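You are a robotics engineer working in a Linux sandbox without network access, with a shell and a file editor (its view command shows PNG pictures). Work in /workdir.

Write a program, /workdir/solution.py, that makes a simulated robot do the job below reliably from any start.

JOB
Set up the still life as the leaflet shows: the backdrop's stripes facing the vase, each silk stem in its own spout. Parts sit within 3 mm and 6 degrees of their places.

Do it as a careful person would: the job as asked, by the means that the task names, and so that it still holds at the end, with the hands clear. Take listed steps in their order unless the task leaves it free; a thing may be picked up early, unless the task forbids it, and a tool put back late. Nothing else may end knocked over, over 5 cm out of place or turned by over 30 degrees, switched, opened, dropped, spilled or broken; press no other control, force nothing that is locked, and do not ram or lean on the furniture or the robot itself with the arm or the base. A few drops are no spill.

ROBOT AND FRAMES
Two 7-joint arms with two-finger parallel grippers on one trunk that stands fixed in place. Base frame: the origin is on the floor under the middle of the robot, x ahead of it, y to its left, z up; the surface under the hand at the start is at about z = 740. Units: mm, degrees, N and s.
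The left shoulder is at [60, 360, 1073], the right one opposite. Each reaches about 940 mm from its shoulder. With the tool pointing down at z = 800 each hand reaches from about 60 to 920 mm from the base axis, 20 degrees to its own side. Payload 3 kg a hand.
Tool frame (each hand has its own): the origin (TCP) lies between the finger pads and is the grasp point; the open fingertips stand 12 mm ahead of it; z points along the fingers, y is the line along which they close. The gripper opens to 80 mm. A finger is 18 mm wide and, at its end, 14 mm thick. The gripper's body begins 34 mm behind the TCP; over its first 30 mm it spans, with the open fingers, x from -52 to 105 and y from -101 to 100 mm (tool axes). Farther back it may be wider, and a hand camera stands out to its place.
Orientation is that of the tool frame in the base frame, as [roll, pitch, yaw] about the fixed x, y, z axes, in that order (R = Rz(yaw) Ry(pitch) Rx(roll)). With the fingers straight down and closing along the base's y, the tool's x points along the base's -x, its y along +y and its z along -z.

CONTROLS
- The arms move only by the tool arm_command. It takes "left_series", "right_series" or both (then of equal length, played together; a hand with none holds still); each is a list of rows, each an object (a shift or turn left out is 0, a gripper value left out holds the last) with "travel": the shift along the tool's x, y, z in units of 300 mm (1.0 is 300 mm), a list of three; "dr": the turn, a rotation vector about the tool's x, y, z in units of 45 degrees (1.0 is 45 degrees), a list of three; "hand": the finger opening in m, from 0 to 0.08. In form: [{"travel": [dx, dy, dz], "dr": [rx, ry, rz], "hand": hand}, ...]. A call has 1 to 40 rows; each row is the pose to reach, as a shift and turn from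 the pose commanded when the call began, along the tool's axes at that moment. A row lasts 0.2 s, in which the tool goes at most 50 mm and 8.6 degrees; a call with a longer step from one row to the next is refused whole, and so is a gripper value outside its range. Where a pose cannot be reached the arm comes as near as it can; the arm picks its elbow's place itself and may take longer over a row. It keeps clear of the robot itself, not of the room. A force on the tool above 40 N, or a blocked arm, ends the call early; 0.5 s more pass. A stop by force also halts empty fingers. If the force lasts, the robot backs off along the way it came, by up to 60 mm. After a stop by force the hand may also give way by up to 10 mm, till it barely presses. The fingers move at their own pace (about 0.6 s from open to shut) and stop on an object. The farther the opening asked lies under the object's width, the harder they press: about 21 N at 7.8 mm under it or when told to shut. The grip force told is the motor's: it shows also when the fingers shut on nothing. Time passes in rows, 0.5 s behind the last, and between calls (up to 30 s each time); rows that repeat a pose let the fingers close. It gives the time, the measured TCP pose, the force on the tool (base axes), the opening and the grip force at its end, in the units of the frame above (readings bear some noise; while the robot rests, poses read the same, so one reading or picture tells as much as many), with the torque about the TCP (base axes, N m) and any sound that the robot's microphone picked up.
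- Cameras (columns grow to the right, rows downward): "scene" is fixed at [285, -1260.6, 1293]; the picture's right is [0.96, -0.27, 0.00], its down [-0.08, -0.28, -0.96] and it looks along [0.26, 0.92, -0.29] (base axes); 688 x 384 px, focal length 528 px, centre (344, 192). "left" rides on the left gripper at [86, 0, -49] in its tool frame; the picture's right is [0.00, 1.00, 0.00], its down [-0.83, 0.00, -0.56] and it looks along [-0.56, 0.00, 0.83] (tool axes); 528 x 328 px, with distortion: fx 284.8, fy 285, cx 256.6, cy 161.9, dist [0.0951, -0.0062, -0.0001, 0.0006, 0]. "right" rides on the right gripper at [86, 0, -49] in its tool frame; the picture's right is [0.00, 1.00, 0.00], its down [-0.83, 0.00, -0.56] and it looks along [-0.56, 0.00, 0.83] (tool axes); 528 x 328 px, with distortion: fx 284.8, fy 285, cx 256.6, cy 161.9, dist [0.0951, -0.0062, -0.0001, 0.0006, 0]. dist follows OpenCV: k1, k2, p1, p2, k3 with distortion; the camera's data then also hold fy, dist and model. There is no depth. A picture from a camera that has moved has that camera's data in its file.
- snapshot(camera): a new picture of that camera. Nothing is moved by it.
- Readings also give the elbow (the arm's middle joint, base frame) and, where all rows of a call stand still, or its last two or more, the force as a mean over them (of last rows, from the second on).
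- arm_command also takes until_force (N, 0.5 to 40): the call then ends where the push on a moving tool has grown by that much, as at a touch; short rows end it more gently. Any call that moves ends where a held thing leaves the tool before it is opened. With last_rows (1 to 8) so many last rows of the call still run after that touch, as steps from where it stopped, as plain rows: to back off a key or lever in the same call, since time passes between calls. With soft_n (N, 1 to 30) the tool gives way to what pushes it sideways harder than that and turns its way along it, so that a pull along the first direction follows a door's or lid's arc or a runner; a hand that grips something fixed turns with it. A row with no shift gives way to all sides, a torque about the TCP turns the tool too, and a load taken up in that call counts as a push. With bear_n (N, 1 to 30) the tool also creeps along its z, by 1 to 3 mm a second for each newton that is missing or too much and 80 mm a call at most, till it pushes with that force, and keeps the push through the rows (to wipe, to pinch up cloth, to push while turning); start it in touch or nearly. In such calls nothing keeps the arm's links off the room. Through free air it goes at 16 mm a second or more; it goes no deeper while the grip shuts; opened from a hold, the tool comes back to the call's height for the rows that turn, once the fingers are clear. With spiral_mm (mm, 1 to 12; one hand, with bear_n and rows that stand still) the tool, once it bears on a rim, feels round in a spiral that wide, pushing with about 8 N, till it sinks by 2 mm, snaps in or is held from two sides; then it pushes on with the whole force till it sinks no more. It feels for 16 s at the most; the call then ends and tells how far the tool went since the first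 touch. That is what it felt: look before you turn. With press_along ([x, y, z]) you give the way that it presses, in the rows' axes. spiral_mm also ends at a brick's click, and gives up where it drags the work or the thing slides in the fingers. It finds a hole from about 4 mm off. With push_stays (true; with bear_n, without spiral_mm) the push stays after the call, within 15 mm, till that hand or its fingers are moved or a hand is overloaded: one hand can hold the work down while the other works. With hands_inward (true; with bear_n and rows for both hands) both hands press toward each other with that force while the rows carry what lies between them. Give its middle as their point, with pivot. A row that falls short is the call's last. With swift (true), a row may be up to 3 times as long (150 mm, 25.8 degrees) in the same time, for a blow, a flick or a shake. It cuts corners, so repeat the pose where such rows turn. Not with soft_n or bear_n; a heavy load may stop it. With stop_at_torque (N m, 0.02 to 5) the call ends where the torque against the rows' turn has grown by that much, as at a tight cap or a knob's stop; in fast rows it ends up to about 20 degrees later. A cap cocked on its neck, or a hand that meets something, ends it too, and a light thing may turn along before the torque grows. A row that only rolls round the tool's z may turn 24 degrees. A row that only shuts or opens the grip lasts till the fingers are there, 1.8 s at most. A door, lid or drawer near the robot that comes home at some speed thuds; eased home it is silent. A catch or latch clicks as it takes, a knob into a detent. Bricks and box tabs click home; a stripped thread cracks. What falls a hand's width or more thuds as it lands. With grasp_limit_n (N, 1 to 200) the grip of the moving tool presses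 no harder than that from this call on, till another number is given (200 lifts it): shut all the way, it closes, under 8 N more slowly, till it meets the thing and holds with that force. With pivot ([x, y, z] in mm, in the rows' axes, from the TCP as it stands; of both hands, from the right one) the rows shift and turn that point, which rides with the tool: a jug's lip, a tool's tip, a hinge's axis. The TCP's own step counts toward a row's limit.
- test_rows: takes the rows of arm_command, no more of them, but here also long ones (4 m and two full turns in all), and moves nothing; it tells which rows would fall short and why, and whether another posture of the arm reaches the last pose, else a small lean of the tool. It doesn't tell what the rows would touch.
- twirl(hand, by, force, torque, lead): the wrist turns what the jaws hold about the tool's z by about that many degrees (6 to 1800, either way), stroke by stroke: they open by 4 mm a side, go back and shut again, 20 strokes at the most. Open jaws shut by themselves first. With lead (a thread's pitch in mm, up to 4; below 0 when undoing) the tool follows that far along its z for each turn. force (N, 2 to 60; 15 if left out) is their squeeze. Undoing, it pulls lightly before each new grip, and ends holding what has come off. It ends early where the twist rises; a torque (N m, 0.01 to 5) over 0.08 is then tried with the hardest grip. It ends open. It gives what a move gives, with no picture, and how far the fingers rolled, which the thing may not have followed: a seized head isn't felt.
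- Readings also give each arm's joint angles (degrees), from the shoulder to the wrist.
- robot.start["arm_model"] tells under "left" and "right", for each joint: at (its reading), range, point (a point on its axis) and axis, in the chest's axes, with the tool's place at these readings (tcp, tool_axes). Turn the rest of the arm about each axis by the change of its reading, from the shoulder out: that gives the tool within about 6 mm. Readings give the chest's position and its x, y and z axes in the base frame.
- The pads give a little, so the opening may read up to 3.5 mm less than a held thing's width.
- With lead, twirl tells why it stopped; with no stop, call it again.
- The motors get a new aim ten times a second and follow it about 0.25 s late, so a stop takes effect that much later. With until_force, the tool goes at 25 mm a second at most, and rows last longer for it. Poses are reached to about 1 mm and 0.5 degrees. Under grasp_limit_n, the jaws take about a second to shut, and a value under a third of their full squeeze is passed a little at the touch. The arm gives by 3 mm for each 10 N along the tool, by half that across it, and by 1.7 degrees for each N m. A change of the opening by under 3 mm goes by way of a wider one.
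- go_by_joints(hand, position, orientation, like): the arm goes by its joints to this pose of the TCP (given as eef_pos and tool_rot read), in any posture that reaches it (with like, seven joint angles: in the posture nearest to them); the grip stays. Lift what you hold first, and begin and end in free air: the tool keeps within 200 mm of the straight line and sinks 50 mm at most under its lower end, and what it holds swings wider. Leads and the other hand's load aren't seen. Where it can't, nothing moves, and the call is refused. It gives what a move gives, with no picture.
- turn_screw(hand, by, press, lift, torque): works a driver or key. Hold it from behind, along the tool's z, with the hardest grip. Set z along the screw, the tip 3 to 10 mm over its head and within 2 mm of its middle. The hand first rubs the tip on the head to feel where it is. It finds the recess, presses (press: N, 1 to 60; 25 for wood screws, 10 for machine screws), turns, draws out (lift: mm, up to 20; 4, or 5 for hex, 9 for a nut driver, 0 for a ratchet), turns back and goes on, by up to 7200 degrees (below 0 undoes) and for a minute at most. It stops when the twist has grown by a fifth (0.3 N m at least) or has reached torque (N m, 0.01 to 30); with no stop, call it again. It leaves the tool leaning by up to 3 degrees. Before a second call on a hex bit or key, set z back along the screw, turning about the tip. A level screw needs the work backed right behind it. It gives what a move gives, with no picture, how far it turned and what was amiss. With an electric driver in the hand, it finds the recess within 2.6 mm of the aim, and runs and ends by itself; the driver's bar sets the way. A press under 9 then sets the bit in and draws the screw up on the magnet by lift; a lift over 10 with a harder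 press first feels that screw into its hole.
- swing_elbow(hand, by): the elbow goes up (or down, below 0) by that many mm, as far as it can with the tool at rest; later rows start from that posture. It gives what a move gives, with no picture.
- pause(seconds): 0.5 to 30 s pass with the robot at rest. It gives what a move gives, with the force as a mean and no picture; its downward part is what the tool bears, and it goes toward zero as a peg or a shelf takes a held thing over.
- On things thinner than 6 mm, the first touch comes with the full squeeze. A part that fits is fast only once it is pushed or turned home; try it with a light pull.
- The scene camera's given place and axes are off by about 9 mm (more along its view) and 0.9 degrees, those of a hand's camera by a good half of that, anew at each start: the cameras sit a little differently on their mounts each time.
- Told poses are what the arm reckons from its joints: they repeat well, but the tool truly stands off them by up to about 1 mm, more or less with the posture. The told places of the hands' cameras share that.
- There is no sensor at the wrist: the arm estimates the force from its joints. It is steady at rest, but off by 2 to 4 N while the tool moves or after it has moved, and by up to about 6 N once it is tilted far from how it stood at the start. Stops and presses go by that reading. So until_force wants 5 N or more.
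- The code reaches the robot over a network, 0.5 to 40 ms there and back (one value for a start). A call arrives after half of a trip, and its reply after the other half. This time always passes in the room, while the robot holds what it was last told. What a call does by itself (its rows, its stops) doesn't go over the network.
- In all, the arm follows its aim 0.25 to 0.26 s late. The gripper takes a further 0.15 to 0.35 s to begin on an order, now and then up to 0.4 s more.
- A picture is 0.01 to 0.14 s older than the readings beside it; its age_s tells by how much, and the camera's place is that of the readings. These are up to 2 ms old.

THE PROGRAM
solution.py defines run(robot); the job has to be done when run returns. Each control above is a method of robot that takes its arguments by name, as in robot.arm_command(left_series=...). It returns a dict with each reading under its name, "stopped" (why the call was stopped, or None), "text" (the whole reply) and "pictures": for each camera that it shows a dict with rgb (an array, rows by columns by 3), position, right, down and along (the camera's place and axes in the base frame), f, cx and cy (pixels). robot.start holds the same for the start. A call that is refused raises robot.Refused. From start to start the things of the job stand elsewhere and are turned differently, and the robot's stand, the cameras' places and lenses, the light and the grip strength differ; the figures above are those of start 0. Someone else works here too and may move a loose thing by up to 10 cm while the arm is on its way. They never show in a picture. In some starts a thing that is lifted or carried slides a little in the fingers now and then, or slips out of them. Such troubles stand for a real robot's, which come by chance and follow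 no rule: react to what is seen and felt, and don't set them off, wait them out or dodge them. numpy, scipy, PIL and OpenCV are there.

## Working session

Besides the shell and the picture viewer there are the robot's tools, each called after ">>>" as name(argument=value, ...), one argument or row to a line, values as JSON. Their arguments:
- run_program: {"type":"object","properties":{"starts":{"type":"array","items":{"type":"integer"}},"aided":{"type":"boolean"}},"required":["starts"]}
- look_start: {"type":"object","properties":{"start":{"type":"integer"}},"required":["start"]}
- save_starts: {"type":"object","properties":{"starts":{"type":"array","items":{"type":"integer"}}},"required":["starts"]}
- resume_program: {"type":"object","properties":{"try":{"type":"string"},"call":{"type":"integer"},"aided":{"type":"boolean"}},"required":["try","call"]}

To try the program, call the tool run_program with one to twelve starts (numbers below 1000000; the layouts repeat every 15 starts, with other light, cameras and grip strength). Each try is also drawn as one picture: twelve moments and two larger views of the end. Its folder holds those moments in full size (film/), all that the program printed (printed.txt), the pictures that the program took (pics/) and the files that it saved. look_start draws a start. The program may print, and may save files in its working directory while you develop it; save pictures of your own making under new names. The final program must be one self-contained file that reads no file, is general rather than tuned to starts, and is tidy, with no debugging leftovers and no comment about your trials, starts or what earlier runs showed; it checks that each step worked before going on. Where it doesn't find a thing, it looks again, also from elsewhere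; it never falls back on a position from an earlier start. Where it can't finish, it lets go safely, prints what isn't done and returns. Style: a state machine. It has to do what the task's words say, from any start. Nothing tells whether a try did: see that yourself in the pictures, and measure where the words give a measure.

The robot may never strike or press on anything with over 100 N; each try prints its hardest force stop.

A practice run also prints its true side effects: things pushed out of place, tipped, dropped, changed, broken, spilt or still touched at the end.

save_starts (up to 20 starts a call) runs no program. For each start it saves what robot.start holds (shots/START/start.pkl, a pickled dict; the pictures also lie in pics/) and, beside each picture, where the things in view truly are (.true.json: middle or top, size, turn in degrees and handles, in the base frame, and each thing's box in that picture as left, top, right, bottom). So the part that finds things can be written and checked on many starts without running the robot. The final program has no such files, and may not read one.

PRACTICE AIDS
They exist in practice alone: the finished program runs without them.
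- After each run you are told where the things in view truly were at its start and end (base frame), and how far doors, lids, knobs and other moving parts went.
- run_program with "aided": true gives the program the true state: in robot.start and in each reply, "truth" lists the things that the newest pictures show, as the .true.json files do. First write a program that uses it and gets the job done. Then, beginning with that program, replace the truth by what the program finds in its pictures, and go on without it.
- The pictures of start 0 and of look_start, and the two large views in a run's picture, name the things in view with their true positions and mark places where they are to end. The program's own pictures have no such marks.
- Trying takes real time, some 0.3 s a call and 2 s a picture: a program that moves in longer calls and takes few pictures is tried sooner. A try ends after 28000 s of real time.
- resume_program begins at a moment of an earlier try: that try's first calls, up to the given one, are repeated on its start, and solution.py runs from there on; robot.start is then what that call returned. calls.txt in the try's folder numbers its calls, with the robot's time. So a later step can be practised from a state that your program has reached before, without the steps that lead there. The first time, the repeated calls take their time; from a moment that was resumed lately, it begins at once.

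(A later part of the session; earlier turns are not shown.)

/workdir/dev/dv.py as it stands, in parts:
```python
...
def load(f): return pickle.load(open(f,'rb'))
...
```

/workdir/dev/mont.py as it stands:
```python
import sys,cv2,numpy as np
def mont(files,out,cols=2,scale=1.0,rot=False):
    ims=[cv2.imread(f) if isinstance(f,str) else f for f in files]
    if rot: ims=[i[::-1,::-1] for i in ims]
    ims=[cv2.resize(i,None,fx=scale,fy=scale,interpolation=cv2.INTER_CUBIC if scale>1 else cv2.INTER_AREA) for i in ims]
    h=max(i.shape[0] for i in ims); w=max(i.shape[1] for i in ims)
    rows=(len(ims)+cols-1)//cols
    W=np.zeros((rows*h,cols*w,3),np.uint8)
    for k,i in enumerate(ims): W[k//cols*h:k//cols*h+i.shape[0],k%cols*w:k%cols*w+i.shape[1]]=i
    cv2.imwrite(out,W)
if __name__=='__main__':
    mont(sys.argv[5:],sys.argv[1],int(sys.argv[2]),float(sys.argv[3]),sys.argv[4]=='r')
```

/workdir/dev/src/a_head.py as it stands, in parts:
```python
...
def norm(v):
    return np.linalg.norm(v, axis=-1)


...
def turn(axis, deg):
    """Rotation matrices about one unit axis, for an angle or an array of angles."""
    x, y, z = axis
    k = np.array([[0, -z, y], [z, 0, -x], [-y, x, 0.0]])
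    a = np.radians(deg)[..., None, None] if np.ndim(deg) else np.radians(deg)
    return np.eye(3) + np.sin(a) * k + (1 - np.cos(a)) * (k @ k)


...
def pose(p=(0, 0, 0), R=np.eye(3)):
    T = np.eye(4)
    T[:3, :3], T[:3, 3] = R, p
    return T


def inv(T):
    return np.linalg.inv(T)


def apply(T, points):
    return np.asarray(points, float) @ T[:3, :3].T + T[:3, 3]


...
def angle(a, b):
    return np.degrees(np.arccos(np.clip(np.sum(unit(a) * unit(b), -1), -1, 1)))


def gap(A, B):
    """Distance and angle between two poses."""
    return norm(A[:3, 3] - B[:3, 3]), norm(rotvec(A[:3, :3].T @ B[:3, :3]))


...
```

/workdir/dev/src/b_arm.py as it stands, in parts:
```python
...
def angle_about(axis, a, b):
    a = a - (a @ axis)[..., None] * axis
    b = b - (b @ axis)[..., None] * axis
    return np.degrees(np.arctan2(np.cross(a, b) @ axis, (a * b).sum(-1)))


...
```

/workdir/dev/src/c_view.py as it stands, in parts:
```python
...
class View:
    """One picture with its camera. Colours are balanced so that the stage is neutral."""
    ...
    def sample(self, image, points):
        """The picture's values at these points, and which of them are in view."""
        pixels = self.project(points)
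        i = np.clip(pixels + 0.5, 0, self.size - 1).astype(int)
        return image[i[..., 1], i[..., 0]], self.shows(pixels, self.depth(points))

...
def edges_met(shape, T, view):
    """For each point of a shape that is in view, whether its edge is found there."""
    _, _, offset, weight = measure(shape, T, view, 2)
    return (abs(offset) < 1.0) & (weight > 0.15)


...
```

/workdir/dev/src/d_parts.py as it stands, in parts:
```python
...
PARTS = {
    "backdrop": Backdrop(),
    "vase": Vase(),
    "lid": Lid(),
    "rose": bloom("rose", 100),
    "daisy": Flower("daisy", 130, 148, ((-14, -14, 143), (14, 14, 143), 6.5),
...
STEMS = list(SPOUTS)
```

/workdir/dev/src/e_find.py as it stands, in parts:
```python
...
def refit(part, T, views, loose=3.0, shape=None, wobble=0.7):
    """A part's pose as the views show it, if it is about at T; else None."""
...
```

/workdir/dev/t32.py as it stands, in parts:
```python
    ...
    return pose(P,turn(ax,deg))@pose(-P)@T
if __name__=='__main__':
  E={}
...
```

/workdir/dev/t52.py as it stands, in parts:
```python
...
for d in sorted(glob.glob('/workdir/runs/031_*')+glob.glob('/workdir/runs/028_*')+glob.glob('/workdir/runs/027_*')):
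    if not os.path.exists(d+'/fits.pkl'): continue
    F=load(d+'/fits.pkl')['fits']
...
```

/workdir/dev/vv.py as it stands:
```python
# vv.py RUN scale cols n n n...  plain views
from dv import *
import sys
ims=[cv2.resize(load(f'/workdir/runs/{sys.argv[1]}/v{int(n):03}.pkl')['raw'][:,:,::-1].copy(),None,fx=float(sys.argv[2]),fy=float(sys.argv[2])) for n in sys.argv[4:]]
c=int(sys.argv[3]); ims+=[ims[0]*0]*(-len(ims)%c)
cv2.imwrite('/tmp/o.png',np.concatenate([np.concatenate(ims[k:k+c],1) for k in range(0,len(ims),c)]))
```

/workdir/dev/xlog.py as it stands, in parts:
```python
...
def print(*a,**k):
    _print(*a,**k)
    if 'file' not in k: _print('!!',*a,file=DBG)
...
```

```bash
cd /workdir/dev; ./lq 034_start399 "no way is found" 90 150 | grep -v swing | cut -c1-140
```

```text
!! no way is found to take the rose
choose #365 
 . place rose [117.8 90.9 -14.7] z[0.2 0.98 0.07] y[-0.98 0.2 -0.] [201.2 86.]
 . true silk rose [132.8 157.3 -10.] 166.0 87
inspect_part #365 fern left ASIDE c123 o11 hold[-0.7 -2.6 69.2] z[0.24 0.88 -0.41]
fetch #371 fern left ASIDE c123 o11 hold[-0.7 -2.6 69.2] z[0.24 0.88 -0.41]
 . #372 cmd left rows5 op11.5 F[1.7, 2.0, -2.5] 
grasp #376 
 . #378 cmd left rows4 op11.5 F[-1.3, -0.5, -4.1] T[10.8 225.3 67.] yaw-90 B[17.4 257.4 82.2] yaw-88 
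 . #380 cmd left rows9 op11.5 F[-1.6, 1.5, -2.5] T[10.8 225.3 67.] yaw-90 B[10.5 226.1 67.2] yaw-88 
 . #382 cmd left rows5 op4.5 F[-0.1, 0.5, -1.1] T[9.8 225.3 67.] yaw-91 B[10.8 226. 67.2] yaw-88 
 . #384 cmd left rows6 op4.5 F[-0.7, 0.0, -3.0] T[9.8 224.3 122.] yaw-91 B[9.7 225. 122.7] yaw-89 
examine #384 
carry #384 fern left ASIDE c123 o11 hold[-1.1 -2.5 69.] z[0.24 0.88 -0.4]
lay_down #389 
 . #390 cmd left rows14 op4.2 F[-0.9, 1.4, 1.3] STOP row 14 (left hand): TOUCH 
 . #391 cmd left rows1 op4.2 F[-0.1, 0.2, 0.9] 
leave_aside #391 
 . #392 cmd left rows5 op11.5 F[2.2, 1.0, 0.1] 
 . #393 cmd left rows5 op11.2 F[-0.4, 0.3, -1.8] 
!! the fern is not where it should be
search #400 
choose #400 
search #400 
choose #428 
 . place fern [-160.7 -163.2 -10.1] z[0.33 0.94 -0.01] y[-0.95 0.33 0.] [258.9 95.4]
 . true silk fern [-133.2 -88.7 -14.] 161.0 90
inspect_part #428 rose left ASIDE c360 o52 hold[-17.8 -6.2 125.5] z[0.99 0.07 -0.14]
fetch #436 rose left ASIDE c398 o52 hold[-17.8 -11.2 125.5] z[0.99 0.07 -0.14]
 . #437 cmd left rows10 op51.4 F[1.0, 1.7, 0.6] 
grasp #441 
 . #442 cmd left rows4 op51.4 F[0.2, 1.1, -0.6] 
 . #443 cmd left rows10 op51.4 F[-0.2, 0.5, -2.1] 
 . #444 cmd left rows10 op24.5 F[1.7, 0.5, -1.4] 
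 . #445 cmd left rows6 op24.5 F[1.8, 0.8, -1.9] 
examine #445 
carry #445 rose left ASIDE c398 o52 hold[-18.3 -10.5 125.5] z[0.99 0.07 -0.14]
lay_down #449 
 . #450 cmd left rows14 op24.5 F[0.3, -1.3, 0.3] 
leave_aside #450 
 . #451 cmd left rows10 op52.5 F[-0.8, -0.6, 0.9] 
 . #452 cmd left rows6 op52.5 F[-1.0, 0.7, -1.3] 
choose #460 
 . place rose [56.5 282.3 -13.4] z[-0.99 -0.04 0.14] y[0.04 -1. -0.] [313.5 82.]
 . true silk rose [-11.2 279.3 -4.] -90.0 82
inspect_part #460 rose left seat c165 o11 hold[-7.4 0. 66.3] z[0.98 0. -0.17]
fetch #468 rose left seat c166 o11 hold[-8.9 0. 59.6] z[0.98 0. -0.17]
 . #469 cmd left rows5 op11.5 F[2.2, 0.1, 1.0] 
grasp #473 
 . #474 cmd left rows4 op11.5 F[1.7, 2.4, -0.9] 
 . #475 cmd left rows9 op11.5 F[0.2, 0.2, -0.8] 
 . #476 cmd left rows5 op3.8 F[1.0, 1.4, -1.3] 
 . #477 cmd left rows6 op0.0 F[0.4, 0.6, -2.0] 
!! grasp: the rose does not come along: None
recover #477 
 . #478 cmd left rows5 op10.8 F[0.4, 0.8, -1.2] 
 . #479 cmd left rows1 op10.8 F[0.5, 1.2, -0.9] 
!! the rose is not where it should be
search #480 
choose #480 
search #480 
choose #508 
 . place rose [81.1 272.2 -14.] z[-0.99 0.05 0.13] y[-0.05 -1. 0.] [311.9 82.6]
 . true silk rose [12.8 275.3 -4.] -96.0 82
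inspect_part #508 rose left seat c178 o11 hold[-7.4 0. 59.3] z[0.98 0. -0.17]
fetch #515 rose left seat c171 o11 hold[-8.9 0. 66.6] z[0.98 0. -0.17]
 . #516 cmd left rows5 op10.8 F[0.8, 1.4, -1.8] 
grasp #519 
 . #520 cmd left rows4 op10.8 F[1.8, -0.6, -0.2] 
 . #521 cmd left rows9 op10.8 F[0.9, 0.6, -0.7] 
 . #522 cmd left rows5 op3.8 F[1.7, 0.3, -1.1] 
 . #523 cmd left rows6 op3.8 F[0.7, 0.0, -3.1] 
examine #523 
carry #530 rose left seat c171 o11 hold[-5.7 -0.1 66.7] z[0.98 0. -0.17]
```

```bash
cd /workdir/dev; grep -n "has turned\|does not go in" ../runs/034_start289/debug.txt; n=$(grep -n "has turned" ../runs/034_start289/debug.txt | cut -d: -f1); sed -n "$((n-18)),$((n+3))p" ../runs/034_start289/debug.txt | sed 's/  */ /g' | cut -c1-170; echo; n=$(grep -n "does not go in" ../runs/034_start289/debug.txt | cut -d: -f1); sed -n "$((n-32)),$((n+1))p" ../runs/034_start289/debug.txt | sed 's/  */ /g' | cut -c1-170
```

```text
246:!! the rose has turned in the fingers
448:!! insert: the poppy does not go in
fetch #269 t414 r413 cpu43 rose left seat c178 o11 hold[-9. 0. 72.] z[1. 0. 0.]
 . #270 cmd left rows5 op11.5 F[0.5, -0.4, -0.6] 
 . view 65 left az162 el54 eye [-102. 94. 91.]
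 . fit#66 rose v[63, 64, 65] sh0.91 met[105, 106, 84] d[-0.1 0.2 -0. ] r[-0. -0. -0.] [-116.8 103. -13.9] z[-0.95 0.3 0.04] y[-0.3 -0.95 -0. ]
 . fit#67 rose v[63, 64, 65] sh0.91 met[105, 106, 78] d[-0.1 0. 0.6] r[ 0. -0. -0.] [-116.7 103. -13.8] z[-0.95 0.3 0.04] y[-0.3 -0.95 -0. ]
grasp #274 t423 r425 cpu43 
 . #275 cmd left rows4 op11.5 F[0.8, -0.6, 0.4] 
 . #276 cmd left rows9 op11.5 F[0.7, -1.3, 2.1] 
 . #277 cmd left rows5 op4.0 F[0.7, -0.9, 1.4] 
 . #278 cmd left rows6 op4.0 F[1.2, 0.2, 0.6] 
examine #278 t431 r436 cpu44 
 . #279 swing left to [-184. -4. 137.] err1 extra+0.2 op4.0 
 . #280 swing left to [-182. 48. 135.] err5 extra-0.0 op4.0 
 . #281 swing left to [-157. 54. 172.] err5 extra+0.0 op4.0 
 . #282 swing left to [-152. -1. 220.] err12 extra+0.1 DETOUR op4.0 
 . view 66 left az-0 el-34 eye [-207. 4. 144.]
 . fit#68 rose v[66] sh0.14 met[8] d[0.4 0.9 0.1] r[2.4 0. 0. ] [-151. -0.1 157.1] z[-0. -0.04 1. ] y[0. 1. 0.04]
 . fit#69 rose v[66] sh0.39 met[14] d[-0.1 -1.7 -0. ] r[-4.4 0.4 -0. ] [-151.1 -2.7 179.4] z[0.01 0.04 1. ] y[ 0. 1. -0.04]
!! the rose has turned in the fingers
carry #284 t438 r449 cpu44 rose left ASIDE c178 o11 hold[-9.1 0.5 71.9] z[ 1. -0. -0.]
 . #285 swing left to [-111. -1. 203.] err0 extra+0.0 op4.0 
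 . #286 swing left to [-116. -76. 146.] err2 extra-0.0 op4.0 

 . #455 swing left to [192. 105. 382.] err3 extra+0.9 op4.0 
 . #456 swing left to [ 55. -272. 478.] err3 extra+1.0 op4.0 
 . #457 swing left to [ -52. -235. 260.] err2 extra+0.9 op4.0 
 . #458 swing left to [-152. -55. 224.] err0 extra+0.1 op4.0 
 . view 109 left az-13 el-32 eye [-207. -23. 144.]
 . fit#112 poppy v[109] sh0.98 met[53] d[-2.6 0.2 0.3] r[0.2 0. 0. ] [-153.9 -32.3 154.8] z[-0.01 -0.31 0.95] y[0.01 0.95 0.31]
 . fit#113 poppy v[109] sh1.00 met[54] d[-1. 0.1 -0.2] r[0.1 1. 0. ] [-154.9 -32.1 154.6] z[ 0.01 -0.32 0.95] y[0.01 0.95 0.31]
carry #460 t705 r758 cpu58 poppy left seat c239 o11 hold[-7. -0. 71.7] z[ 1. -0. 0.02]
 . #461 swing left to [-22. -57. 223.] err1 extra+0.2 op4.0 
align #461 t707 r760 cpu58 
 . view 110 right az70 el10 eye [-128. -317. 195.]
 . view 111 right az50 el10 eye [-219. -264. 198.]
 . view 112 left az-13 el-33 eye [-73. -26. 142.]
 . fit#114 lid v[110, 111, 112] sh0.74 met[94, 106, 0] d[-0.1 -0.4 -0. ] r[ 0. -0. 0.2] [-21.4 -1.8 80.5] z[ 0. -0. 1.] y[0.01 1. 0. ]
 . fit#115 poppy v[110, 111] sh0.62 met[50, 32] d[1.3 0.5 0.3] r[-0.2 0.9 0. ] [-19.7 -34.1 154.2] z[ 0.01 -0.31 0.95] y[0.01 0.95 0.31]
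 . fit#116 poppy v[110, 111] sh0.61 met[50, 30] d[0.3 0.7 0. ] r[ 0.3 -0.2 0. ] [-19.3 -33.4 154.5] z[ 0.01 -0.31 0.95] y[0.01 0.95 0.31]
 . #471 cmd left rows10 op4.0 F[0.0, -1.7, 1.4] 
 . view 113 right az50 el10 eye [-219. -264. 198.]
 . view 114 left az-13 el-34 eye [-75. -20. 117.]
 . fit#117 lid v[113, 114] sh0.65 met[50, 12] d[ 0. 0. -0.] r[-0. 0. 0.] [-21.4 -1.8 80.5] z[ 0. -0. 1.] y[0.01 1. 0. ]
 . fit#118 poppy v[113, 110] sh0.59 met[24, 50] d[ 0.3 0.6 -0.1] r[ 0.2 -0.1 -0. ] [-21.3 -26.7 130.2] z[-0. -0.31 0.95] y[0.01 0.95 0.31]
 . fit#119 poppy v[113, 110] sh0.59 met[25, 50] d[0.2 0.5 2.4] r[ 0.3 -0.1 -0. ] [-21. -26.2 130.4] z[-0. -0.31 0.95] y[0.01 0.95 0.31]
insert #473 t719 r778 cpu60 poppy left seat c239 o11 hold[-9.8 -1.6 71.6] z[ 1. -0. 0.03]
 . #474 cmd left rows22 op4.0 F[-1.6, -0.7, 0.9] stopped in row 8 (left hand): TOUCH 
 . #475 cmd left rows5 op4.0 F[-0.9, -0.9, 0.7] 
 . #476 cmd left rows22 op4.0 F[-1.3, -0.8, 2.3] stopped in row 8 (left hand): TOUCH 
 . #477 cmd left rows5 op4.0 F[-1.6, -0.8, 0.8] 
 . #478 cmd left rows22 op4.0 F[-0.7, -1.5, 1.6] stopped in row 7 (left hand): TOUCH 
 . #479 cmd left rows4 op4.0 F[-1.3, -0.6, 1.0] 
 . #480 cmd left rows22 op4.0 F[-1.4, -1.6, 2.6] stopped in row 8 (left hand): TOUCH 
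 . #481 cmd left rows5 op4.0 F[-1.9, -1.1, 0.6] 
 . #482 cmd left rows22 op4.0 F[-0.9, -0.3, 2.5] stopped in row 8 (left hand): TOUCH 
!! insert: the poppy does not go in
recover #482 t736 r800 cpu60 
```

```bash
cd /workdir/dev; n=$(grep -n "does not come in line" ../runs/034_start369/debug.txt | cut -d: -f1); sed -n "$((n-38)),$((n+1))p" ../runs/034_start369/debug.txt | grep -v "view" | sed 's/  */ /g' | cut -c1-150
```

```text
 . #433 swing right to [-144. -45. 205.] err3 extra+0.2 op3.6 
 . #434 swing right to [-149. -50. 250.] err5 extra+0.0 op3.6 
 . fit#97 poppy v[98] sh0.52 met[30] d[-0.9 0.3 0. ] r[-0.2 -0.8 0. ] [-149.5 -27.2 179.6] z[-0.01 -0.3 0.95] y[0.11 0.95 0.3 ]
 . fit#98 poppy v[98] sh0.67 met[35] d[-0.9 0. 0.9] r[ 0. -0.6 -0. ] [-150.4 -28.3 183.6] z[-0.03 -0.3 0.95] y[0.11 0.95 0.3 ]
carry #436 t649 r714 cpu46 poppy right seat c107 o11 hold[-4.1 -0.5 69. ] z[ 0.98 -0. -0.2 ]
 . #437 swing right to [-21. -57. 223.] err0 extra+0.1 op3.6 
align #437 t650 r715 cpu46 
 . fit#99 lid v[99, 100, 101] sh0.82 met[113, 159, 0] d[-0.4 -0.2 0. ] r[ 0. -0. 1.1] [-21.6 -1.7 80.5] z[0. 0. 1.] y[-0.02 1. -0. ]
 . fit#100 poppy v[99, 100] sh0.43 met[12, 47] d[-2.3 -4.4 -0. ] r[-4.5 2.6 -0. ] [-24.1 -38.5 152.7] z[ 0.06 -0.24 0.97] y[0.11 0.97 0.23]
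 . fit#101 poppy v[99, 100] sh0.45 met[14, 50] d[-0.7 -1.3 0.1] r[-1.5 1.1 -0. ] [-25. -39.7 152.6] z[ 0.08 -0.21 0.97] y[0.11 0.97 0.21]
 . #448 cmd right rows10 op3.6 F[0.6, -0.7, -1.0] 
 . fit#102 lid v[102, 103] sh0.74 met[119, 35] d[-0. 0. 0.] r[ 0. -0. 0.] [-21.6 -1.7 80.5] z[0. 0. 1.] y[-0.02 1. -0. ]
 . fit#103 poppy v[102, 99] sh0.63 met[18, 75] d[-6.6 -0.9 -0.3] r[-4.6 6.5 -0. ] [-27.8 -27. 129.6] z[ 0.12 -0.24 0.96] y[0.08 0.97 0.23]
 . fit#104 poppy v[102, 99] sh0.55 met[21, 81] d[-0.8 0.9 -1.3] r[0.6 0.6 0. ] [-30.7 -21.9 113.1] z[ 0.13 -0.25 0.96] y[0.08 0.97 0.24]
 . #451 cmd right rows10 op3.6 F[-1.2, -0.4, 0.0] 
 . fit#105 lid v[104, 105] sh0.75 met[113, 0] d[-0. -0. 0.] r[ 0. -0. -0.] [-21.6 -1.7 80.5] z[0. 0. 1.] y[-0.02 1. -0. ]
 . fit#106 poppy v[104, 99] sh0.55 met[19, 81] d[-0.9 1.5 -0.6] r[0.1 0.1 0. ] [-21.7 -25.4 130. ] z[ 0.01 -0.3 0.95] y[0.09 0.95 0.3 ]
 . fit#107 poppy v[104, 99] sh0.56 met[22, 81] d[-0.4 0.7 0.2] r[0.6 0.3 0. ] [-22. -24.8 130.3] z[ 0.01 -0.31 0.95] y[0.09 0.95 0.31]
 . #454 cmd right rows4 op3.6 F[-0.5, -0.7, 0.4] 
 . fit#108 lid v[106, 107] sh0.77 met[116, 0] d[-0. -0. 0.] r[ 0. -0. -0.] [-21.6 -1.7 80.5] z[0. 0. 1.] y[-0.02 1. -0. ]
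 . fit#109 poppy v[106, 99] sh0.55 met[19, 81] d[-0.5 0.8 0.1] r[0.5 0.3 0. ] [-22.7 -25. 130.6] z[ 0.01 -0.32 0.95] y[0.09 0.94 0.32]
 . fit#110 poppy v[106, 99] sh0.76 met[30, 81] d[-0.6 0.9 2. ] r[ 1.4 0.9 -0. ] [-22.9 -29.7 147.3] z[ 0.03 -0.35 0.94] y[0.09 0.93 0.34]
 . #457 cmd right rows8 op3.6 F[-0.4, -1.5, 1.2] 
 . fit#111 lid v[108, 109] sh0.79 met[131, 32] d[-0. 0. 0.] r[ 0. -0. 0.] [-21.6 -1.7 80.5] z[0. 0. 1.] y[-0.02 1. -0. ]
 . fit#112 poppy v[108, 99] sh0.85 met[45, 82] d[-0.3 0.5 0. ] r[ 2.5 1.6 -0. ] [-21.1 -26.8 130.6] z[ 0.03 -0.35 0.94] y[0.09 0.93 0.35]
 . fit#113 poppy v[108, 99] sh0.88 met[49, 84] d[-0.4 0.5 2.3] r[ 1.1 0.8 -0. ] [-21.4 -26.2 130.7] z[ 0.04 -0.37 0.93] y[0.09 0.93 0.37]
!! align: the poppy does not come in line
recover #459 t671 r743 cpu48 
```

```bash
cd /workdir/dev; n=$(grep -n "does not go in" ../runs/034_start289/debug.txt | cut -d: -f1); sed -n "$((n+2)),$((n+34))p" ../runs/034_start289/debug.txt | grep -v swing | sed 's/  */ /g' | cut -c1-150; python3 vv.py 034_start289 0.7 3 66 113 114; cp /tmp/o.png /tmp/o1.png; python3 vv.py 034_start369 0.7 3 98 99 103; python3 -c "
import cv2,numpy as np
cv2.imwrite('/tmp/o.png',np.vstack([cv2.imread('/tmp/o1.png'),cv2.imread('/tmp/o.png')]))"
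```

```text
 . #483 cmd left rows7 op4.0 F[-0.9, -1.1, 0.8] 
examine #483 t738 r802 cpu60 
 . view 115 left az-13 el-34 eye [-206. -26. 138.]
 . fit#120 poppy v[115] sh1.00 met[54] d[-2.5 -2.2 0.2] r[-0.4 0.4 0. ] [-153.8 -34.4 149.9] z[ 0.01 -0.3 0.95] y[0.01 0.95 0.3 ]
 . fit#121 poppy v[115] sh1.00 met[54] d[-0.6 0.1 -0.1] r[0.1 0.8 0. ] [-154.4 -34.3 149.8] z[ 0.02 -0.3 0.95] y[0.01 0.95 0.3 ]
carry #487 t744 r809 cpu60 poppy left seat c239 o11 hold[-8.1 0.1 71.3] z[ 1. -0. 0.05]
align #488 t746 r811 cpu60 
 . view 116 right az80 el10 eye [ -60. -234. 180.]
 . view 117 right az40 el10 eye [-257. -227. 198.]
 . view 118 left az-14 el-34 eye [-73. -26. 141.]
 . fit#122 lid v[116, 117, 118] sh0.79 met[108, 104, 0] d[-0. 0.3 -0. ] r[-0. 0. -0.1] [-21.5 -1.5 80.5] z[ 0. -0. 1.] y[0.01 1. 0. ]
 . fit#123 poppy v[116, 117] sh0.81 met[97, 21] d[1.8 0.6 0.8] r[ 0.3 -0.7 0. ] [-20.2 -34.7 155.1] z[-0.01 -0.31 0.95] y[0.01 0.95 0.31]
 . fit#124 poppy v[116, 117] sh0.86 met[100, 21] d[ 0.3 0.1 -0. ] r[ 0.1 -0.2 0. ] [-19.9 -34.6 155.1] z[-0.01 -0.32 0.95] y[0.01 0.95 0.32]
 . #499 cmd left rows10 op4.0 F[-1.0, -0.5, 2.8] 
 . view 119 right az40 el10 eye [-256. -227. 198.]
 . view 120 left az-13 el-34 eye [-74. -19. 117.]
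 . fit#125 lid v[119, 120] sh0.84 met[38, 13] d[ 0. 0. -0.] r[-0. 0. -0.] [-21.5 -1.5 80.5] z[ 0. -0. 1.] y[0.01 1. 0. ]
 . fit#126 poppy v[119, 116] sh0.85 met[23, 98] d[-0. -0.3 0.2] r[-0.7 0.1 0. ] [-21. -27.6 130.9] z[-0.01 -0.3 0.95] y[0.01 0.95 0.3 ]
 . fit#127 poppy v[119, 116] sh0.84 met[23, 98] d[ 0. -0.1 0.8] r[-0.1 0. 0. ] [-21. -27.6 130.9] z[-0.01 -0.3 0.95] y[0.01 0.95 0.3 ]
insert #501 t762 r834 cpu62 poppy left seat c239 o11 hold[-9.3 -0.5 70.5] z[ 1. -0. 0.03]
 . #502 cmd left rows23 op4.0 F[-2.0, -0.2, 4.2] 
leave #502 t767 r844 cpu62 
 . #503 cmd left rows3 op4.0 F[-2.0, -0.3, 4.3] 
 . #504 cmd left rows5 op11.0 F[-1.7, -0.7, 2.1] 
 . #505 cmd left rows5 op11.0 F[0.9, 0.3, 1.2] 
check #505 t771 r852 cpu62 
 . view 121 left az-14 el-34 eye [-124. -6. 85.]
 . view 122 right az30 el9 eye [-201. -133. 180.]
 . view 123 right az-20 el10 eye [-215. 43. 179.]
 . fit#128 lid v[121, 122, 123] sh0.76 met[105, 139, 155] d[ 0. 0. -0.] r[ 0. -0. -0.] [-21.5 -1.5 80.5] z[ 0. -0. 1.] y[0.01 1. 0. ]
 . fit#129 poppy_seated v[121, 122, 123] sh0.98 met[84, 89, 72] d[-0.4 0.8 -0.8] r[ 3.1 -2. -0. ] [-21.6 -15.4 98.5] z[-0.04 -0.36 0.93] y[0.01 0.93 0
```

View /tmp/o.png

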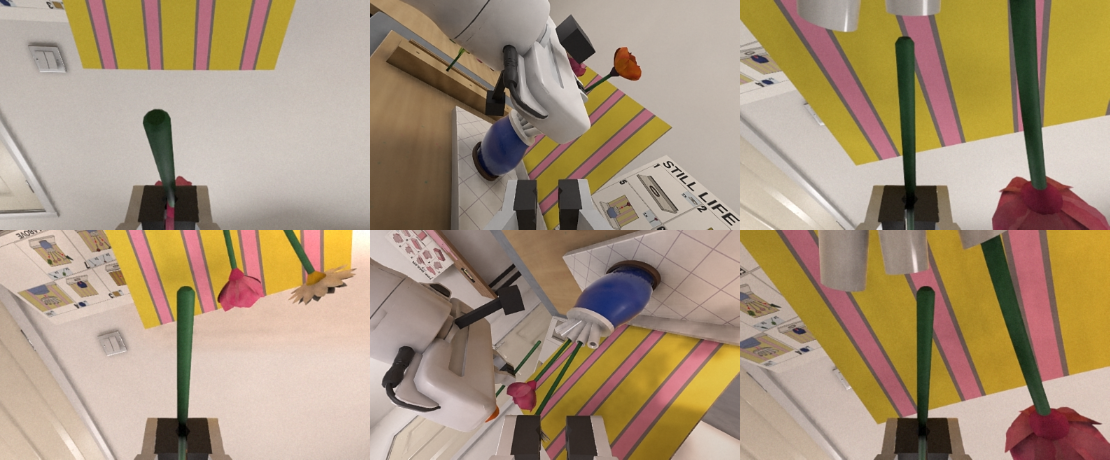

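```bash
cd /workdir/dev; cat vv.py | head -20; grep -n "def view\|def getv\|def loadv" *.py; cat > t54.py <<'EOF'
from dv import *
import sys
def getv(run,n):
    d=load(f'{run}/v{n:03}.pkl'); v=View.__new__(View); v.__dict__.update(d); v.raw=v.raw.astype(np.float32); v.open_to=v.open_to.astype(np.float32); return v
if __name__=='__main__':
  for run in sorted(glob.glob('/workdir/runs/03[34]_*')):
    F=load(run+'/fits.pkl')['fits']; last=None
    for f in F:
        if f['state']!='examine' or f['views']==last: continue
        last=f['views']; v=getv(run,last[0]); part=PARTS[f['name']]; out=[]
        for by in (0,7,-7,14,22,30,40,50,60):
            T=refit(part,v.tool@pose(R=turn(Y,by))@inv(v.tool)@f['T0'],[v])
            if T is not None:
                m=edges_met(part.shape,T,v); a=(inv(v.tool)@T); b=inv(v.tool)@f['T0']
                out.append((m.sum(),len(m),by,round(float(angle_about(Y,b[:3,2],a[:3,2])),1),(inv(T)@v.tool)[2,3].round(1)-(inv(f['T0'])@v.tool)[2,3].round(1)))
        first=[o for o in out if o[2]==0]; best=max(out,default=None)
        if not first or best[0]>first[0][0]+1 or first[0][0]<.9*first[0][1] or abs(best[3])>3: print(run[-12:],last,f['name'],[tuple(round(float(x)) for x in o) for o in out])
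        else: print('.',end='')
EOF
python3 t54.py
```

```text
# vv.py RUN scale cols n n n...  plain views
from dv import *
import sys
ims=[cv2.resize(load(f'/workdir/runs/{sys.argv[1]}/v{int(n):03}.pkl')['raw'][:,:,::-1].copy(),None,fx=float(sys.argv[2]),fy=float(sys.argv[2])) for n in sys.argv[4:]]
c=int(sys.argv[3]); ims+=[ims[0]*0]*(-len(ims)%c)
cv2.imwrite('/tmp/o.png',np.concatenate([np.concatenate(ims[k:k+c],1) for k in range(0,len(ims),c)]))
t3.py:3:def views(p):
033_start282 [75] rose [(60, 67, 0, 2, 2), (62, 70, 7, 10, 0), (55, 64, -7, -7, 4), (31, 60, 14, 14, 1), (30, 60, 22, 22, 2), (25, 54, 30, 30, 1), (7, 14, 40, 40, -22)]
033_start282 [94] daisy [(44, 44, 0, 1, 0), (48, 48, 7, 8, -1), (41, 42, -7, -7, 0), (40, 50, 14, 17, 0), (23, 44, 22, 22, 9), (20, 43, 30, 30, 16)]
033_start282 [119] poppy [(44, 44, 0, -1, 1), (46, 46, 7, 7, 1), (30, 46, -7, -7, 0), (44, 50, 14, 15, 2), (33, 52, 22, 24, 7), (15, 33, 30, 30, 2)]
033_start284 [77] rose [(42, 42, 0, 1, -1), (42, 48, 7, 8, 0), (40, 40, -7, -7, -1), (20, 44, 14, 14, 0), (19, 36, 22, 22, 10), (18, 36, 30, 30, 18)]
033_start284 [89] daisy [(27, 50, 0, 0, -3), (27, 50, 7, 7, -2), (42, 52, -7, -6, -3), (26, 50, 14, 14, 0), (29, 54, 22, 22, 3), (26, 53, 30, 30, 10), (7, 15, 40, 40, -5)]
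033_start284 [101] daisy [(38, 54, 0, 1, -1), (25, 52, 7, 8, 0), (47, 54, -7, -6, -1), (22, 54, 14, 15, 1), (28, 53, 22, 22, 6), (27, 55, 30, 30, 11), (11, 24, 40, 40, -2)]
033_start284 [113] poppy [(56, 56, 0, 0, 1), (60, 60, 7, 7, 0), (43, 56, -7, -8, 1), (40, 48, 14, 15, -12), (42, 60, 22, 25, 3), (28, 53, 30, 30, 11), (58, 93, 40, 45, 10)]
033_start285 [71] rose [(58, 58, 0, 0, 0), (62, 62, 7, 7, -1), (49, 60, -7, -8, 1), (64, 66, 14, 16, -2), (52, 72, 22, 26, 0), (54, 81, 30, 35, 4), (57, 92, 40, 45, 2)]
033_start285 [87] daisy [(45, 46, 0, 2, -1), (50, 50, 7, 8, -1), (40, 44, -7, -7, 0), (42, 54, 14, 17, 0), (22, 44, 22, 22, 10), (16, 35, 30, 30, 10), (12, 28, 60, 60, 0)]
.033_start286 [76] rose [(51, 52, 0, 1, 0), (56, 56, 7, 7, -1), (45, 52, -7, -8, 1), (49, 60, 14, 16, -2), (40, 62, 22, 25, 0), (43, 71, 30, 34, 2)]
033_start286 [100] daisy [(10, 26, 0, 0, -16), (13, 24, 7, 7, -16), (13, 24, -7, -7, -19), (14, 24, 14, 14, -13), (20, 27, 22, 23, -3), (28, 34, 30, 31, -2)]
033_start286 [115] daisy [(52, 52, 0, 2, -1), (54, 54, 7, 9, -2), (47, 49, -7, -7, 0), (27, 48, 14, 14, 2), (23, 46, 22, 22, 6), (18, 38, 30, 30, 4)]
033_start286 [127] poppy [(42, 42, 0, 1, 0), (46, 46, 7, 9, -1), (32, 42, -7, -8, 0), (50, 50, 14, 16, -1), (20, 40, 22, 22, 6), (16, 32, 30, 30, 8)]
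033_start287 [91] rose [(46, 46, 0, 0, -1), (50, 50, 7, 7, -1), (37, 48, -7, -8, -1), (54, 54, 14, 16, -2), (37, 56, 22, 25, 1), (19, 36, 30, 30, 9)]
033_start287 [105] daisy [(60, 60, 0, 1, -3), (62, 62, 7, 9, -5), (59, 60, -7, -7, 0), (53, 64, 14, 18, -7), (41, 66, 22, 26, -6), (28, 58, 30, 30, -2), (25, 51, 40, 40, -6), (51, 80, 50, 55, -15)]
033_start287 [117] poppy [(42, 60, 0, 0, 0), (43, 66, 7, 7, -1), (33, 64, -7, -7, 1), (32, 60, 14, 14, 1), (36, 66, 22, 24, 2), (29, 58, 30, 30, 9), (11, 25, 40, 40, -5)]
033_start288 [108] rose [(46, 46, 0, 0, 0), (50, 50, 7, 7, 0), (32, 48, -7, -8, 0), (43, 52, 14, 16, 1), (25, 48, 22, 22, 7), (19, 42, 30, 30, 11)]
033_start288 [122] daisy [(48, 50, 0, 0, -2), (50, 54, 7, 8, -2), (45, 48, -7, -7, -2), (51, 55, 14, 16, -2), (24, 46, 22, 22, 6), (23, 46, 30, 30, 13), (12, 24, 40, 40, 11)]
033_start288 [139] poppy [(55, 56, 0, 1, 0), (58, 58, 7, 8, -1), (43, 56, -7, -8, 0), (48, 62, 14, 17, 0), (27, 52, 22, 22, 5), (21, 44, 30, 30, 7)]
.033_start297 [89] daisy [(48, 48, 0, 1, -1), (52, 52, 7, 9, -1), (46, 46, -7, -6, 0), (29, 50, 14, 15, 2), (34, 57, 22, 25, 5), (24, 49, 30, 30, 15), (10, 20, 40, 40, 8), (45, 81, 60, 66, -2)]
033_start297 [103] poppy [(48, 48, 0, 0, 0), (52, 52, 7, 8, -1), (36, 50, -7, -8, 0), (52, 56, 14, 16, -1), (25, 48, 22, 22, 6), (22, 45, 30, 30, 12)]
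033_start312 [80] rose [(58, 58, 0, 1, 0), (61, 62, 7, 8, -1), (45, 58, -7, -9, 1), (59, 66, 14, 16, -2), (47, 72, 22, 26, 0), (46, 77, 30, 34, 1)]
033_start312 [97] daisy [(52, 52, 0, -1, -2), (54, 54, 7, 6, -2), (48, 52, -7, -9, -2), (45, 56, 14, 15, -3), (29, 54, 22, 23, 0), (17, 38, 30, 30, -2)]
033_start312 [100] daisy [(48, 48, 0, 0, -2), (49, 50, 7, 7, -2), (34, 50, -7, -8, -2), (43, 53, 14, 16, -2), (22, 44, 22, 22, 2), (15, 30, 30, 30, -1)]
033_start312 [103] daisy [(48, 48, 0, 0, 0), (50, 50, 7, 8, 0), (45, 48, -7, -8, -1), (24, 44, 14, 14, 2), (20, 40, 22, 22, 5), (9, 22, 30, 30, -1)]
033_start312 [115] daisy [(50, 50, 0, -1, 0), (51, 52, 7, 6, 0), (47, 48, -7, -8, 1), (39, 54, 14, 16, 0), (34, 56, 22, 25, 2), (18, 40, 30, 30, 4)]
..033_start312 [133] daisy [(52, 52, 0, -1, -2), (52, 54, 7, 6, -2), (49, 52, -7, -9, -2), (47, 58, 14, 16, -3), (35, 58, 22, 25, -1), (18, 39, 30, 30, -2)]
033_start312 [136] daisy [(48, 48, 0, 0, -2), (49, 50, 7, 7, -2), (30, 52, -7, -7, -2), (46, 54, 14, 16, -2), (23, 45, 22, 22, 2), (15, 31, 30, 30, -1)]
033_start312 [139] daisy [(48, 48, 0, 0, 0), (50, 50, 7, 8, 0), (39, 48, -7, -8, -1), (24, 44, 14, 14, 2), (20, 40, 22, 22, 5), (9, 21, 30, 30, -1)]
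033_start312 [151] daisy [(42, 42, 0, 1, -2), (46, 46, 7, 8, -2), (38, 40, -7, -7, -2), (39, 49, 14, 17, -1), (19, 42, 22, 22, 10), (14, 31, 30, 30, 9)]
033_start312 [167] poppy [(48, 48, 0, 0, -1), (50, 50, 7, 6, -1), (36, 46, -7, -10, -1), (49, 54, 14, 15, -1), (36, 55, 22, 25, 1), (19, 39, 30, 30, 4)]
033_start312 [173] poppy [(48, 48, 0, 2, 2), (50, 50, 7, 6, 2), (39, 46, -7, -8, 2), (39, 52, 14, 17, 2), (22, 42, 22, 22, 7), (15, 32, 30, 30, 5)]
033_start324 [74] rose [(42, 42, 0, 0, 0), (44, 44, 7, 6, -1), (26, 46, -7, -8, 0), (43, 48, 14, 15, -1), (35, 52, 22, 24, 1), (35, 58, 30, 33, 5)]
033_start324 [86] daisy [(52, 52, 0, 0, -1), (53, 54, 7, 8, -2), (49, 50, -7, -7, 0), (27, 50, 14, 14, 0), (37, 60, 22, 25, 0), (22, 41, 30, 30, 1)]
033_start324 [98] poppy [(58, 58, 0, 0, 0), (62, 62, 7, 7, 0), (49, 58, -7, -9, 1), (54, 68, 14, 16, 0), (50, 73, 22, 26, 3), (51, 83, 30, 34, 8), (4, 9, 60, 60, -1)]
034_start289 [66] rose [(14, 36, 0, 0, -22), (15, 36, 7, 7, -18), (13, 36, -7, -7, -23), (17, 32, 14, 13, -13), (30, 36, 22, 24, -1), (9, 13, 30, 30, 0)]
034_start289 [81] rose [(40, 40, 0, -1, 0), (43, 43, 7, 7, 1), (40, 40, -7, -8, 0), (44, 46, 14, 15, 2), (35, 52, 22, 25, 6), (20, 41, 30, 30, 19)]
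034_start289 [95] daisy [(44, 44, 0, 1, -1), (48, 48, 7, 8, -2), (39, 44, -7, -8, -1), (24, 45, 14, 14, 2), (22, 44, 22, 22, 7), (20, 42, 30, 30, 14), (33, 42, 60, 62, 0)]
034_start289 [109] poppy [(54, 54, 0, 1, 0), (59, 59, 7, 7, -1), (38, 54, -7, -9, -1), (47, 65, 14, 16, 1), (47, 76, 22, 25, 3), (8, 15, 30, 30, -10), (14, 32, 50, 51, -22), (11, 26, 60, 60, 0)]
034_start289 [115] poppy [(54, 54, 0, 1, 0), (60, 60, 7, 6, -1), (38, 54, -7, -8, -1), (47, 66, 14, 16, 1), (46, 80, 22, 26, 1), (7, 16, 50, 51, 0), (11, 27, 60, 60, 0)]
034_start327 [86] rose [(58, 58, 0, 1, 0), (64, 64, 7, 7, -1), (41, 58, -7, -8, 0), (50, 67, 14, 17, 1), (47, 75, 22, 26, 4), (52, 83, 30, 34, 3)]
034_start327 [103] daisy [(52, 52, 0, 2, -3), (55, 56, 7, 8, -4), (50, 50, -7, -6, -2), (25, 48, 14, 14, 0), (24, 48, 22, 22, 2), (14, 31, 30, 30, -2)]
034_start327 [126] poppy [(43, 44, 0, -1, -2), (46, 46, 7, 7, -2), (26, 48, -7, -7, -2), (42, 50, 14, 16, -1), (24, 46, 22, 22, 3), (34, 59, 30, 34, 1)]
034_start354 [74] rose [(44, 44, 0, -1, 0), (46, 46, 7, 6, 0), (33, 44, -7, -9, 0), (43, 48, 14, 14, 0), (38, 54, 22, 24, 1), (36, 59, 30, 33, 5), (12, 23, 40, 40, 3)]
034_start354 [86] daisy [(53, 54, 0, 0, -2), (56, 58, 7, 7, -2), (50, 52, -7, -9, -1), (43, 58, 14, 16, -3), (27, 52, 22, 22, 1), (39, 66, 30, 34, 2), (7, 11, 40, 40, 0)]
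034_start354 [100] poppy [(54, 54, 0, 1, 0), (58, 58, 7, 8, -1), (49, 52, -7, -8, 1), (58, 62, 14, 16, -2), (45, 66, 22, 26, 0), (47, 75, 30, 35, 4), (10, 20, 40, 40, -6)]
034_start369 [74] rose [(58, 58, 0, 0, 1), (60, 60, 7, 5, 0), (50, 56, -7, -10, 2), (46, 62, 14, 16, -1), (44, 66, 22, 25, -1), (41, 69, 30, 34, -3)]
034_start369 [86] daisy [(54, 54, 0, 0, -2), (54, 58, 7, 7, -3), (52, 52, -7, -7, -1), (41, 59, 14, 17, -3), (39, 62, 22, 26, -2), (12, 27, 30, 30, -8)]
034_start369 [98] poppy [(35, 52, 0, -1, -4), (39, 50, 7, 6, -3), (30, 54, -7, -7, -4), (54, 54, 14, 16, -2), (62, 62, 22, 23, -2), (48, 79, 30, 34, 6)]
034_start369 [110] poppy [(53, 54, 0, 1, 1), (60, 60, 7, 7, 1), (37, 52, -7, -8, 0), (51, 70, 14, 17, 4), (50, 81, 22, 25, 7), (32, 53, 50, 56, -2), (23, 34, 60, 61, 0)]
034_start399 [130] rose [(50, 50, 0, 0, 0), (54, 54, 7, 8, 0), (39, 50, -7, -8, 0), (58, 60, 14, 16, 0), (52, 68, 22, 26, 2), (53, 82, 30, 35, 9)]
034_start399 [144] daisy [(56, 56, 0, 2, -1), (60, 60, 7, 8, -2), (52, 54, -7, -7, -1), (52, 66, 14, 18, -2), (26, 52, 22, 22, 6), (25, 52, 30, 30, 9)]
034_start399 [156] poppy [(52, 52, 0, 0, 1), (58, 58, 7, 8, 0), (41, 55, -7, -8, 1), (59, 59, 14, 16, 0), (46, 64, 22, 25, 2), (27, 54, 30, 30, 11), (53, 88, 40, 45, 7)]
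```

```bash
cd /workdir/dev; cat > t55.py <<'EOF'
from t54 import *
rows=[]
for run in sorted(glob.glob('/workdir/runs/03[34]_*')):
    F=load(run+'/fits.pkl')['fits']
    for i,f in enumerate(F[:-2]):
        g=F[i+1]
        if f['state']!='align' or f['name']!='lid' or g['name'] not in STEMS or len(f['views'])!=3: continue
        part=PARTS[g['name']]; vs=[getv(run,n) for n in f['views']]; told=vs[-1].T
        for v,T in zip(vs,f['after']): v.T=T
        own=vs[-1]; tip=own.sample(own.raw,g['T0'][:3,3])[1]
        if not tip: continue
        a=refit(part,g['T0'],vs[:2],3,wobble=0); b=refit(part,g['T0'],vs,3,wobble=0)
        if a is None or b is None: print(run[-12:],f['views'],'None',a is None,b is None); continue
        d=inv(own.tool)[:3,:3]@(b[:3,3]-a[:3,3]); ya,yb=[apply(inv(own.tool),T[:3,3])[1] for T in(a,b)]
        rows.append([*d,angle(a[:3,2],b[:3,2]),ya,yb,gap(told,own.T)[0]])
        if norm(d)>1.5: print(run[-12:],f['views'],g['name'],d.round(1),'ang',round(rows[-1][3],1),'y',round(ya,1),round(yb,1),[int(edges_met(part.shape,b,v).sum()) for v in vs],[int(edges_met(part.shape,a,v).sum()) for v in vs])
r=np.array(rows); print(len(r),r.mean(0),r.std(0))
EOF
python3 t55.py
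```

```text
033_start282 [120, 121, 122] poppy [-1.2  1.9  2.1] ang 1.1 y -1.3 0.6 [34, 48, 46] [33, 51, 14]
033_start284 [90, 91, 92] daisy [ 1.2 -1.5 -0.5] ang 0.1 y 2.1 0.6 [51, 38, 27] [53, 31, 3]
033_start284 [102, 103, 104] daisy [-1.  -2.7 -0.9] ang 0.3 y 3.4 0.7 [30, 73, 27] [27, 84, 1]
033_start285 [72, 73, 74] rose [ 1.6 -0.8  0.6] ang 2.1 y 1.4 0.6 [37, 50, 60] [33, 54, 0]
033_start285 [100, 101, 102] poppy [ 0.2 -0.9  2.8] ang 1.4 y 1.2 0.2 [31, 40, 46] [34, 34, 1]
033_start286 [77, 78, 79] rose [ 0.8  1.  -1.7] ang 1.4 y -0.6 0.4 [48, 34, 54] [42, 40, 3]
033_start286 [128, 129, 130] poppy [ 1.2  0.7 -1.2] ang 1.6 y -0.5 0.2 [53, 42, 44] [43, 38, 0]
033_start287 [92, 93, 94] rose [-0.2  2.1  0.7] ang 2.3 y -1.7 0.4 [76, 31, 44] [82, 51, 3]
033_start287 [106, 107, 108] daisy [-1.   1.4  0.9] ang 0.1 y -1.1 0.3 [94, 33, 60] [95, 60, 1]
033_start287 [118, 119, 120] poppy [ 1.7  0.7 -0.5] ang 2.7 y -0.6 0.1 [45, 41, 56] [46, 43, 15]
033_start288 [109, 110, 111] rose [ 1.4 -0.5  0.7] ang 0.9 y 1.3 0.8 [49, 46, 48] [46, 42, 0]
033_start288 [140, 141, 142] poppy [ 1.9 -1.5  1.1] ang 0.5 y 1.9 0.4 [72, 50, 55] [72, 50, 1]
033_start297 [104, 105, 106] poppy [ 0.8 -0.6  2.1] ang 1.1 y 0.4 -0.2 [32, 46, 47] [43, 47, 0]
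033_start312 [152, 153, 154] daisy [-0.1  1.5  1.2] ang 0.7 y -1.3 0.2 [49, 44, 42] [49, 31, 3]
033_start312 [168, 169, 170] poppy [ 1.  -2.9  3.6] ang 0.6 y 2.8 -0.1 [33, 36, 41] [35, 39, 1]
033_start312 [174, 175, 176] poppy [ 1.6  1.  -1.2] ang 1.5 y -0.5 0.5 [46, 51, 47] [59, 44, 6]
033_start324 [75, 76, 77] rose [ 1.3 -0.9 -1.1] ang 2.5 y -0.7 -1.6 [55, 30, 36] [64, 39, 5]
033_start324 [87, 88, 89] daisy [ 1.7 -3.4 -0.2] ang 0.5 y 2.1 -1.3 [28, 83, 48] [30, 88, 2]
033_start324 [99, 100, 101] poppy [ 1.7  0.2 -1.1] ang 2.4 y 1.2 1.4 [35, 49, 60] [63, 40, 10]
033_start324 [137, 138, 139] fern [-1.5 -2.9 -0.3] ang 1.5 y 2.0 -0.9 [45, 86, 48] [43, 86, 3]
033_start324 [169, 170, 171] fern [-2.1  3.9 -1.2] ang 0.9 y -2.9 1.0 [59, 35, 58] [76, 53, 2]
033_start324 [172, 173, 174] fern [-2.8  5.  -2.3] ang 0.9 y -4.2 0.7 [47, 44, 58] [58, 55, 0]
033_start324 [175, 176, 177] fern [-1.3  3.3 -1. ] ang 0.7 y -2.5 0.8 [53, 51, 58] [56, 57, 1]
033_start324 [189, 190, 191] fern [ 0.3  1.8 -0.5] ang 0.9 y -1.3 0.6 [42, 79, 52] [50, 100, 7]
033_start324 [192, 193, 194] fern [-1.1  3.7 -1.1] ang 1.4 y -3.0 0.7 [32, 60, 50] [20, 55, 0]
033_start324 [204, 205, 206] fern [-0.8  2.3 -0.8] ang 0.4 y -1.4 0.8 [32, 63, 50] [42, 56, 5]
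033_start324 [207, 208, 209] fern [-1.8  3.9 -2.6] ang 1.3 y -2.9 1.0 [45, 56, 48] [41, 53, 0]
033_start324 [210, 211, 212] fern [-1.2  3.7 -1.6] ang 1.1 y -3.1 0.6 [39, 36, 49] [25, 57, 1]
033_start324 [222, 223, 224] fern [-0.9  2.3 -0.4] ang 0.5 y -1.7 0.6 [60, 38, 46] [60, 34, 3]
033_start324 [225, 226, 227] fern [-1.2  3.9 -1.1] ang 0.9 y -3.5 0.5 [34, 96, 44] [48, 85, 2]
033_start324 [228, 229, 230] fern [-0.7  3.5 -2.5] ang 0.8 y -3.0 0.6 [35, 38, 38] [41, 59, 1]
033_start324 [240, 241, 242] fern [-0.9  3.   0.2] ang 0.8 y -2.6 0.5 [73, 40, 59] [54, 54, 0]
033_start324 [243, 244, 245] fern [-2.1  2.8 -2.4] ang 1.1 y -2.2 0.7 [47, 47, 60] [25, 60, 1]
034_start289 [82, 83, 84] rose [ 1.8 -0.2  0.3] ang 0.1 y 0.9 0.8 [24, 23, 42] [26, 26, 36]
034_start289 [96, 97, 98] daisy [ 1.9 -0.7  0. ] ang 1.7 y 0.5 -0.3 [54, 38, 42] [62, 31, 5]
034_start289 [110, 111, 112] poppy [ 0.  -1.1 -2. ] ang 0.8 y 1.1 0.0 [51, 38, 56] [50, 30, 3]
034_start327 [87, 88, 89] rose [ 1.5  0.9 -1.3] ang 1.7 y -0.3 0.6 [52, 50, 62] [64, 37, 17]
034_start327 [104, 105, 106] daisy [1.7 0.1 0. ] ang 1.6 y 0.6 0.7 [29, 36, 52] [34, 37, 12]
034_start327 [127, 128, 129] poppy [ 0.2 -1.9 -1.5] ang 1.2 y 2.6 0.7 [30, 56, 39] [33, 59, 1]
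034_start354 [101, 102, 103] poppy [ 1.2 -1.1  0.5] ang 1.4 y 1.6 0.5 [51, 35, 54] [48, 42, 16]
034_start354 [123, 124, 125] fern [ 1.  -1.3 -0.8] ang 2.3 y 0.5 -0.8 [48, 39, 44] [45, 44, 13]
034_start369 [87, 88, 89] daisy [ 2.3 -3.3 -2.1] ang 0.8 y 2.4 -1.0 [39, 51, 56] [32, 55, 0]
034_start369 [99, 100, 101] poppy [-15.5   5.9  -4.3] ang 6.8 y -5.4 0.5 [8, 19, 22] [14, 50, 4]
034_start369 [135, 136, 137] fern [ 1.8 -2.5 -0.9] ang 0.4 y 1.5 -0.9 [48, 76, 46] [31, 80, 0]
034_start399 [131, 132, 133] rose [ 0.5 -1.  -1.4] ang 0.9 y 0.8 -0.1 [56, 32, 51] [42, 32, 6]
034_start399 [157, 158, 159] poppy [ 0.6 -1.   0.9] ang 2.3 y 1.6 0.5 [59, 35, 56] [58, 55, 0]
034_start399 [179, 180, 181] fern [ 0.2 -2.   0.2] ang 1.3 y 1.5 -0.5 [44, 44, 44] [46, 50, 11]
63 [ 0.03  0.38 -0.38  1.22 -0.24  0.14  0.04] [2.29 2.1  1.29 0.95 1.83 0.67 0.16]
```

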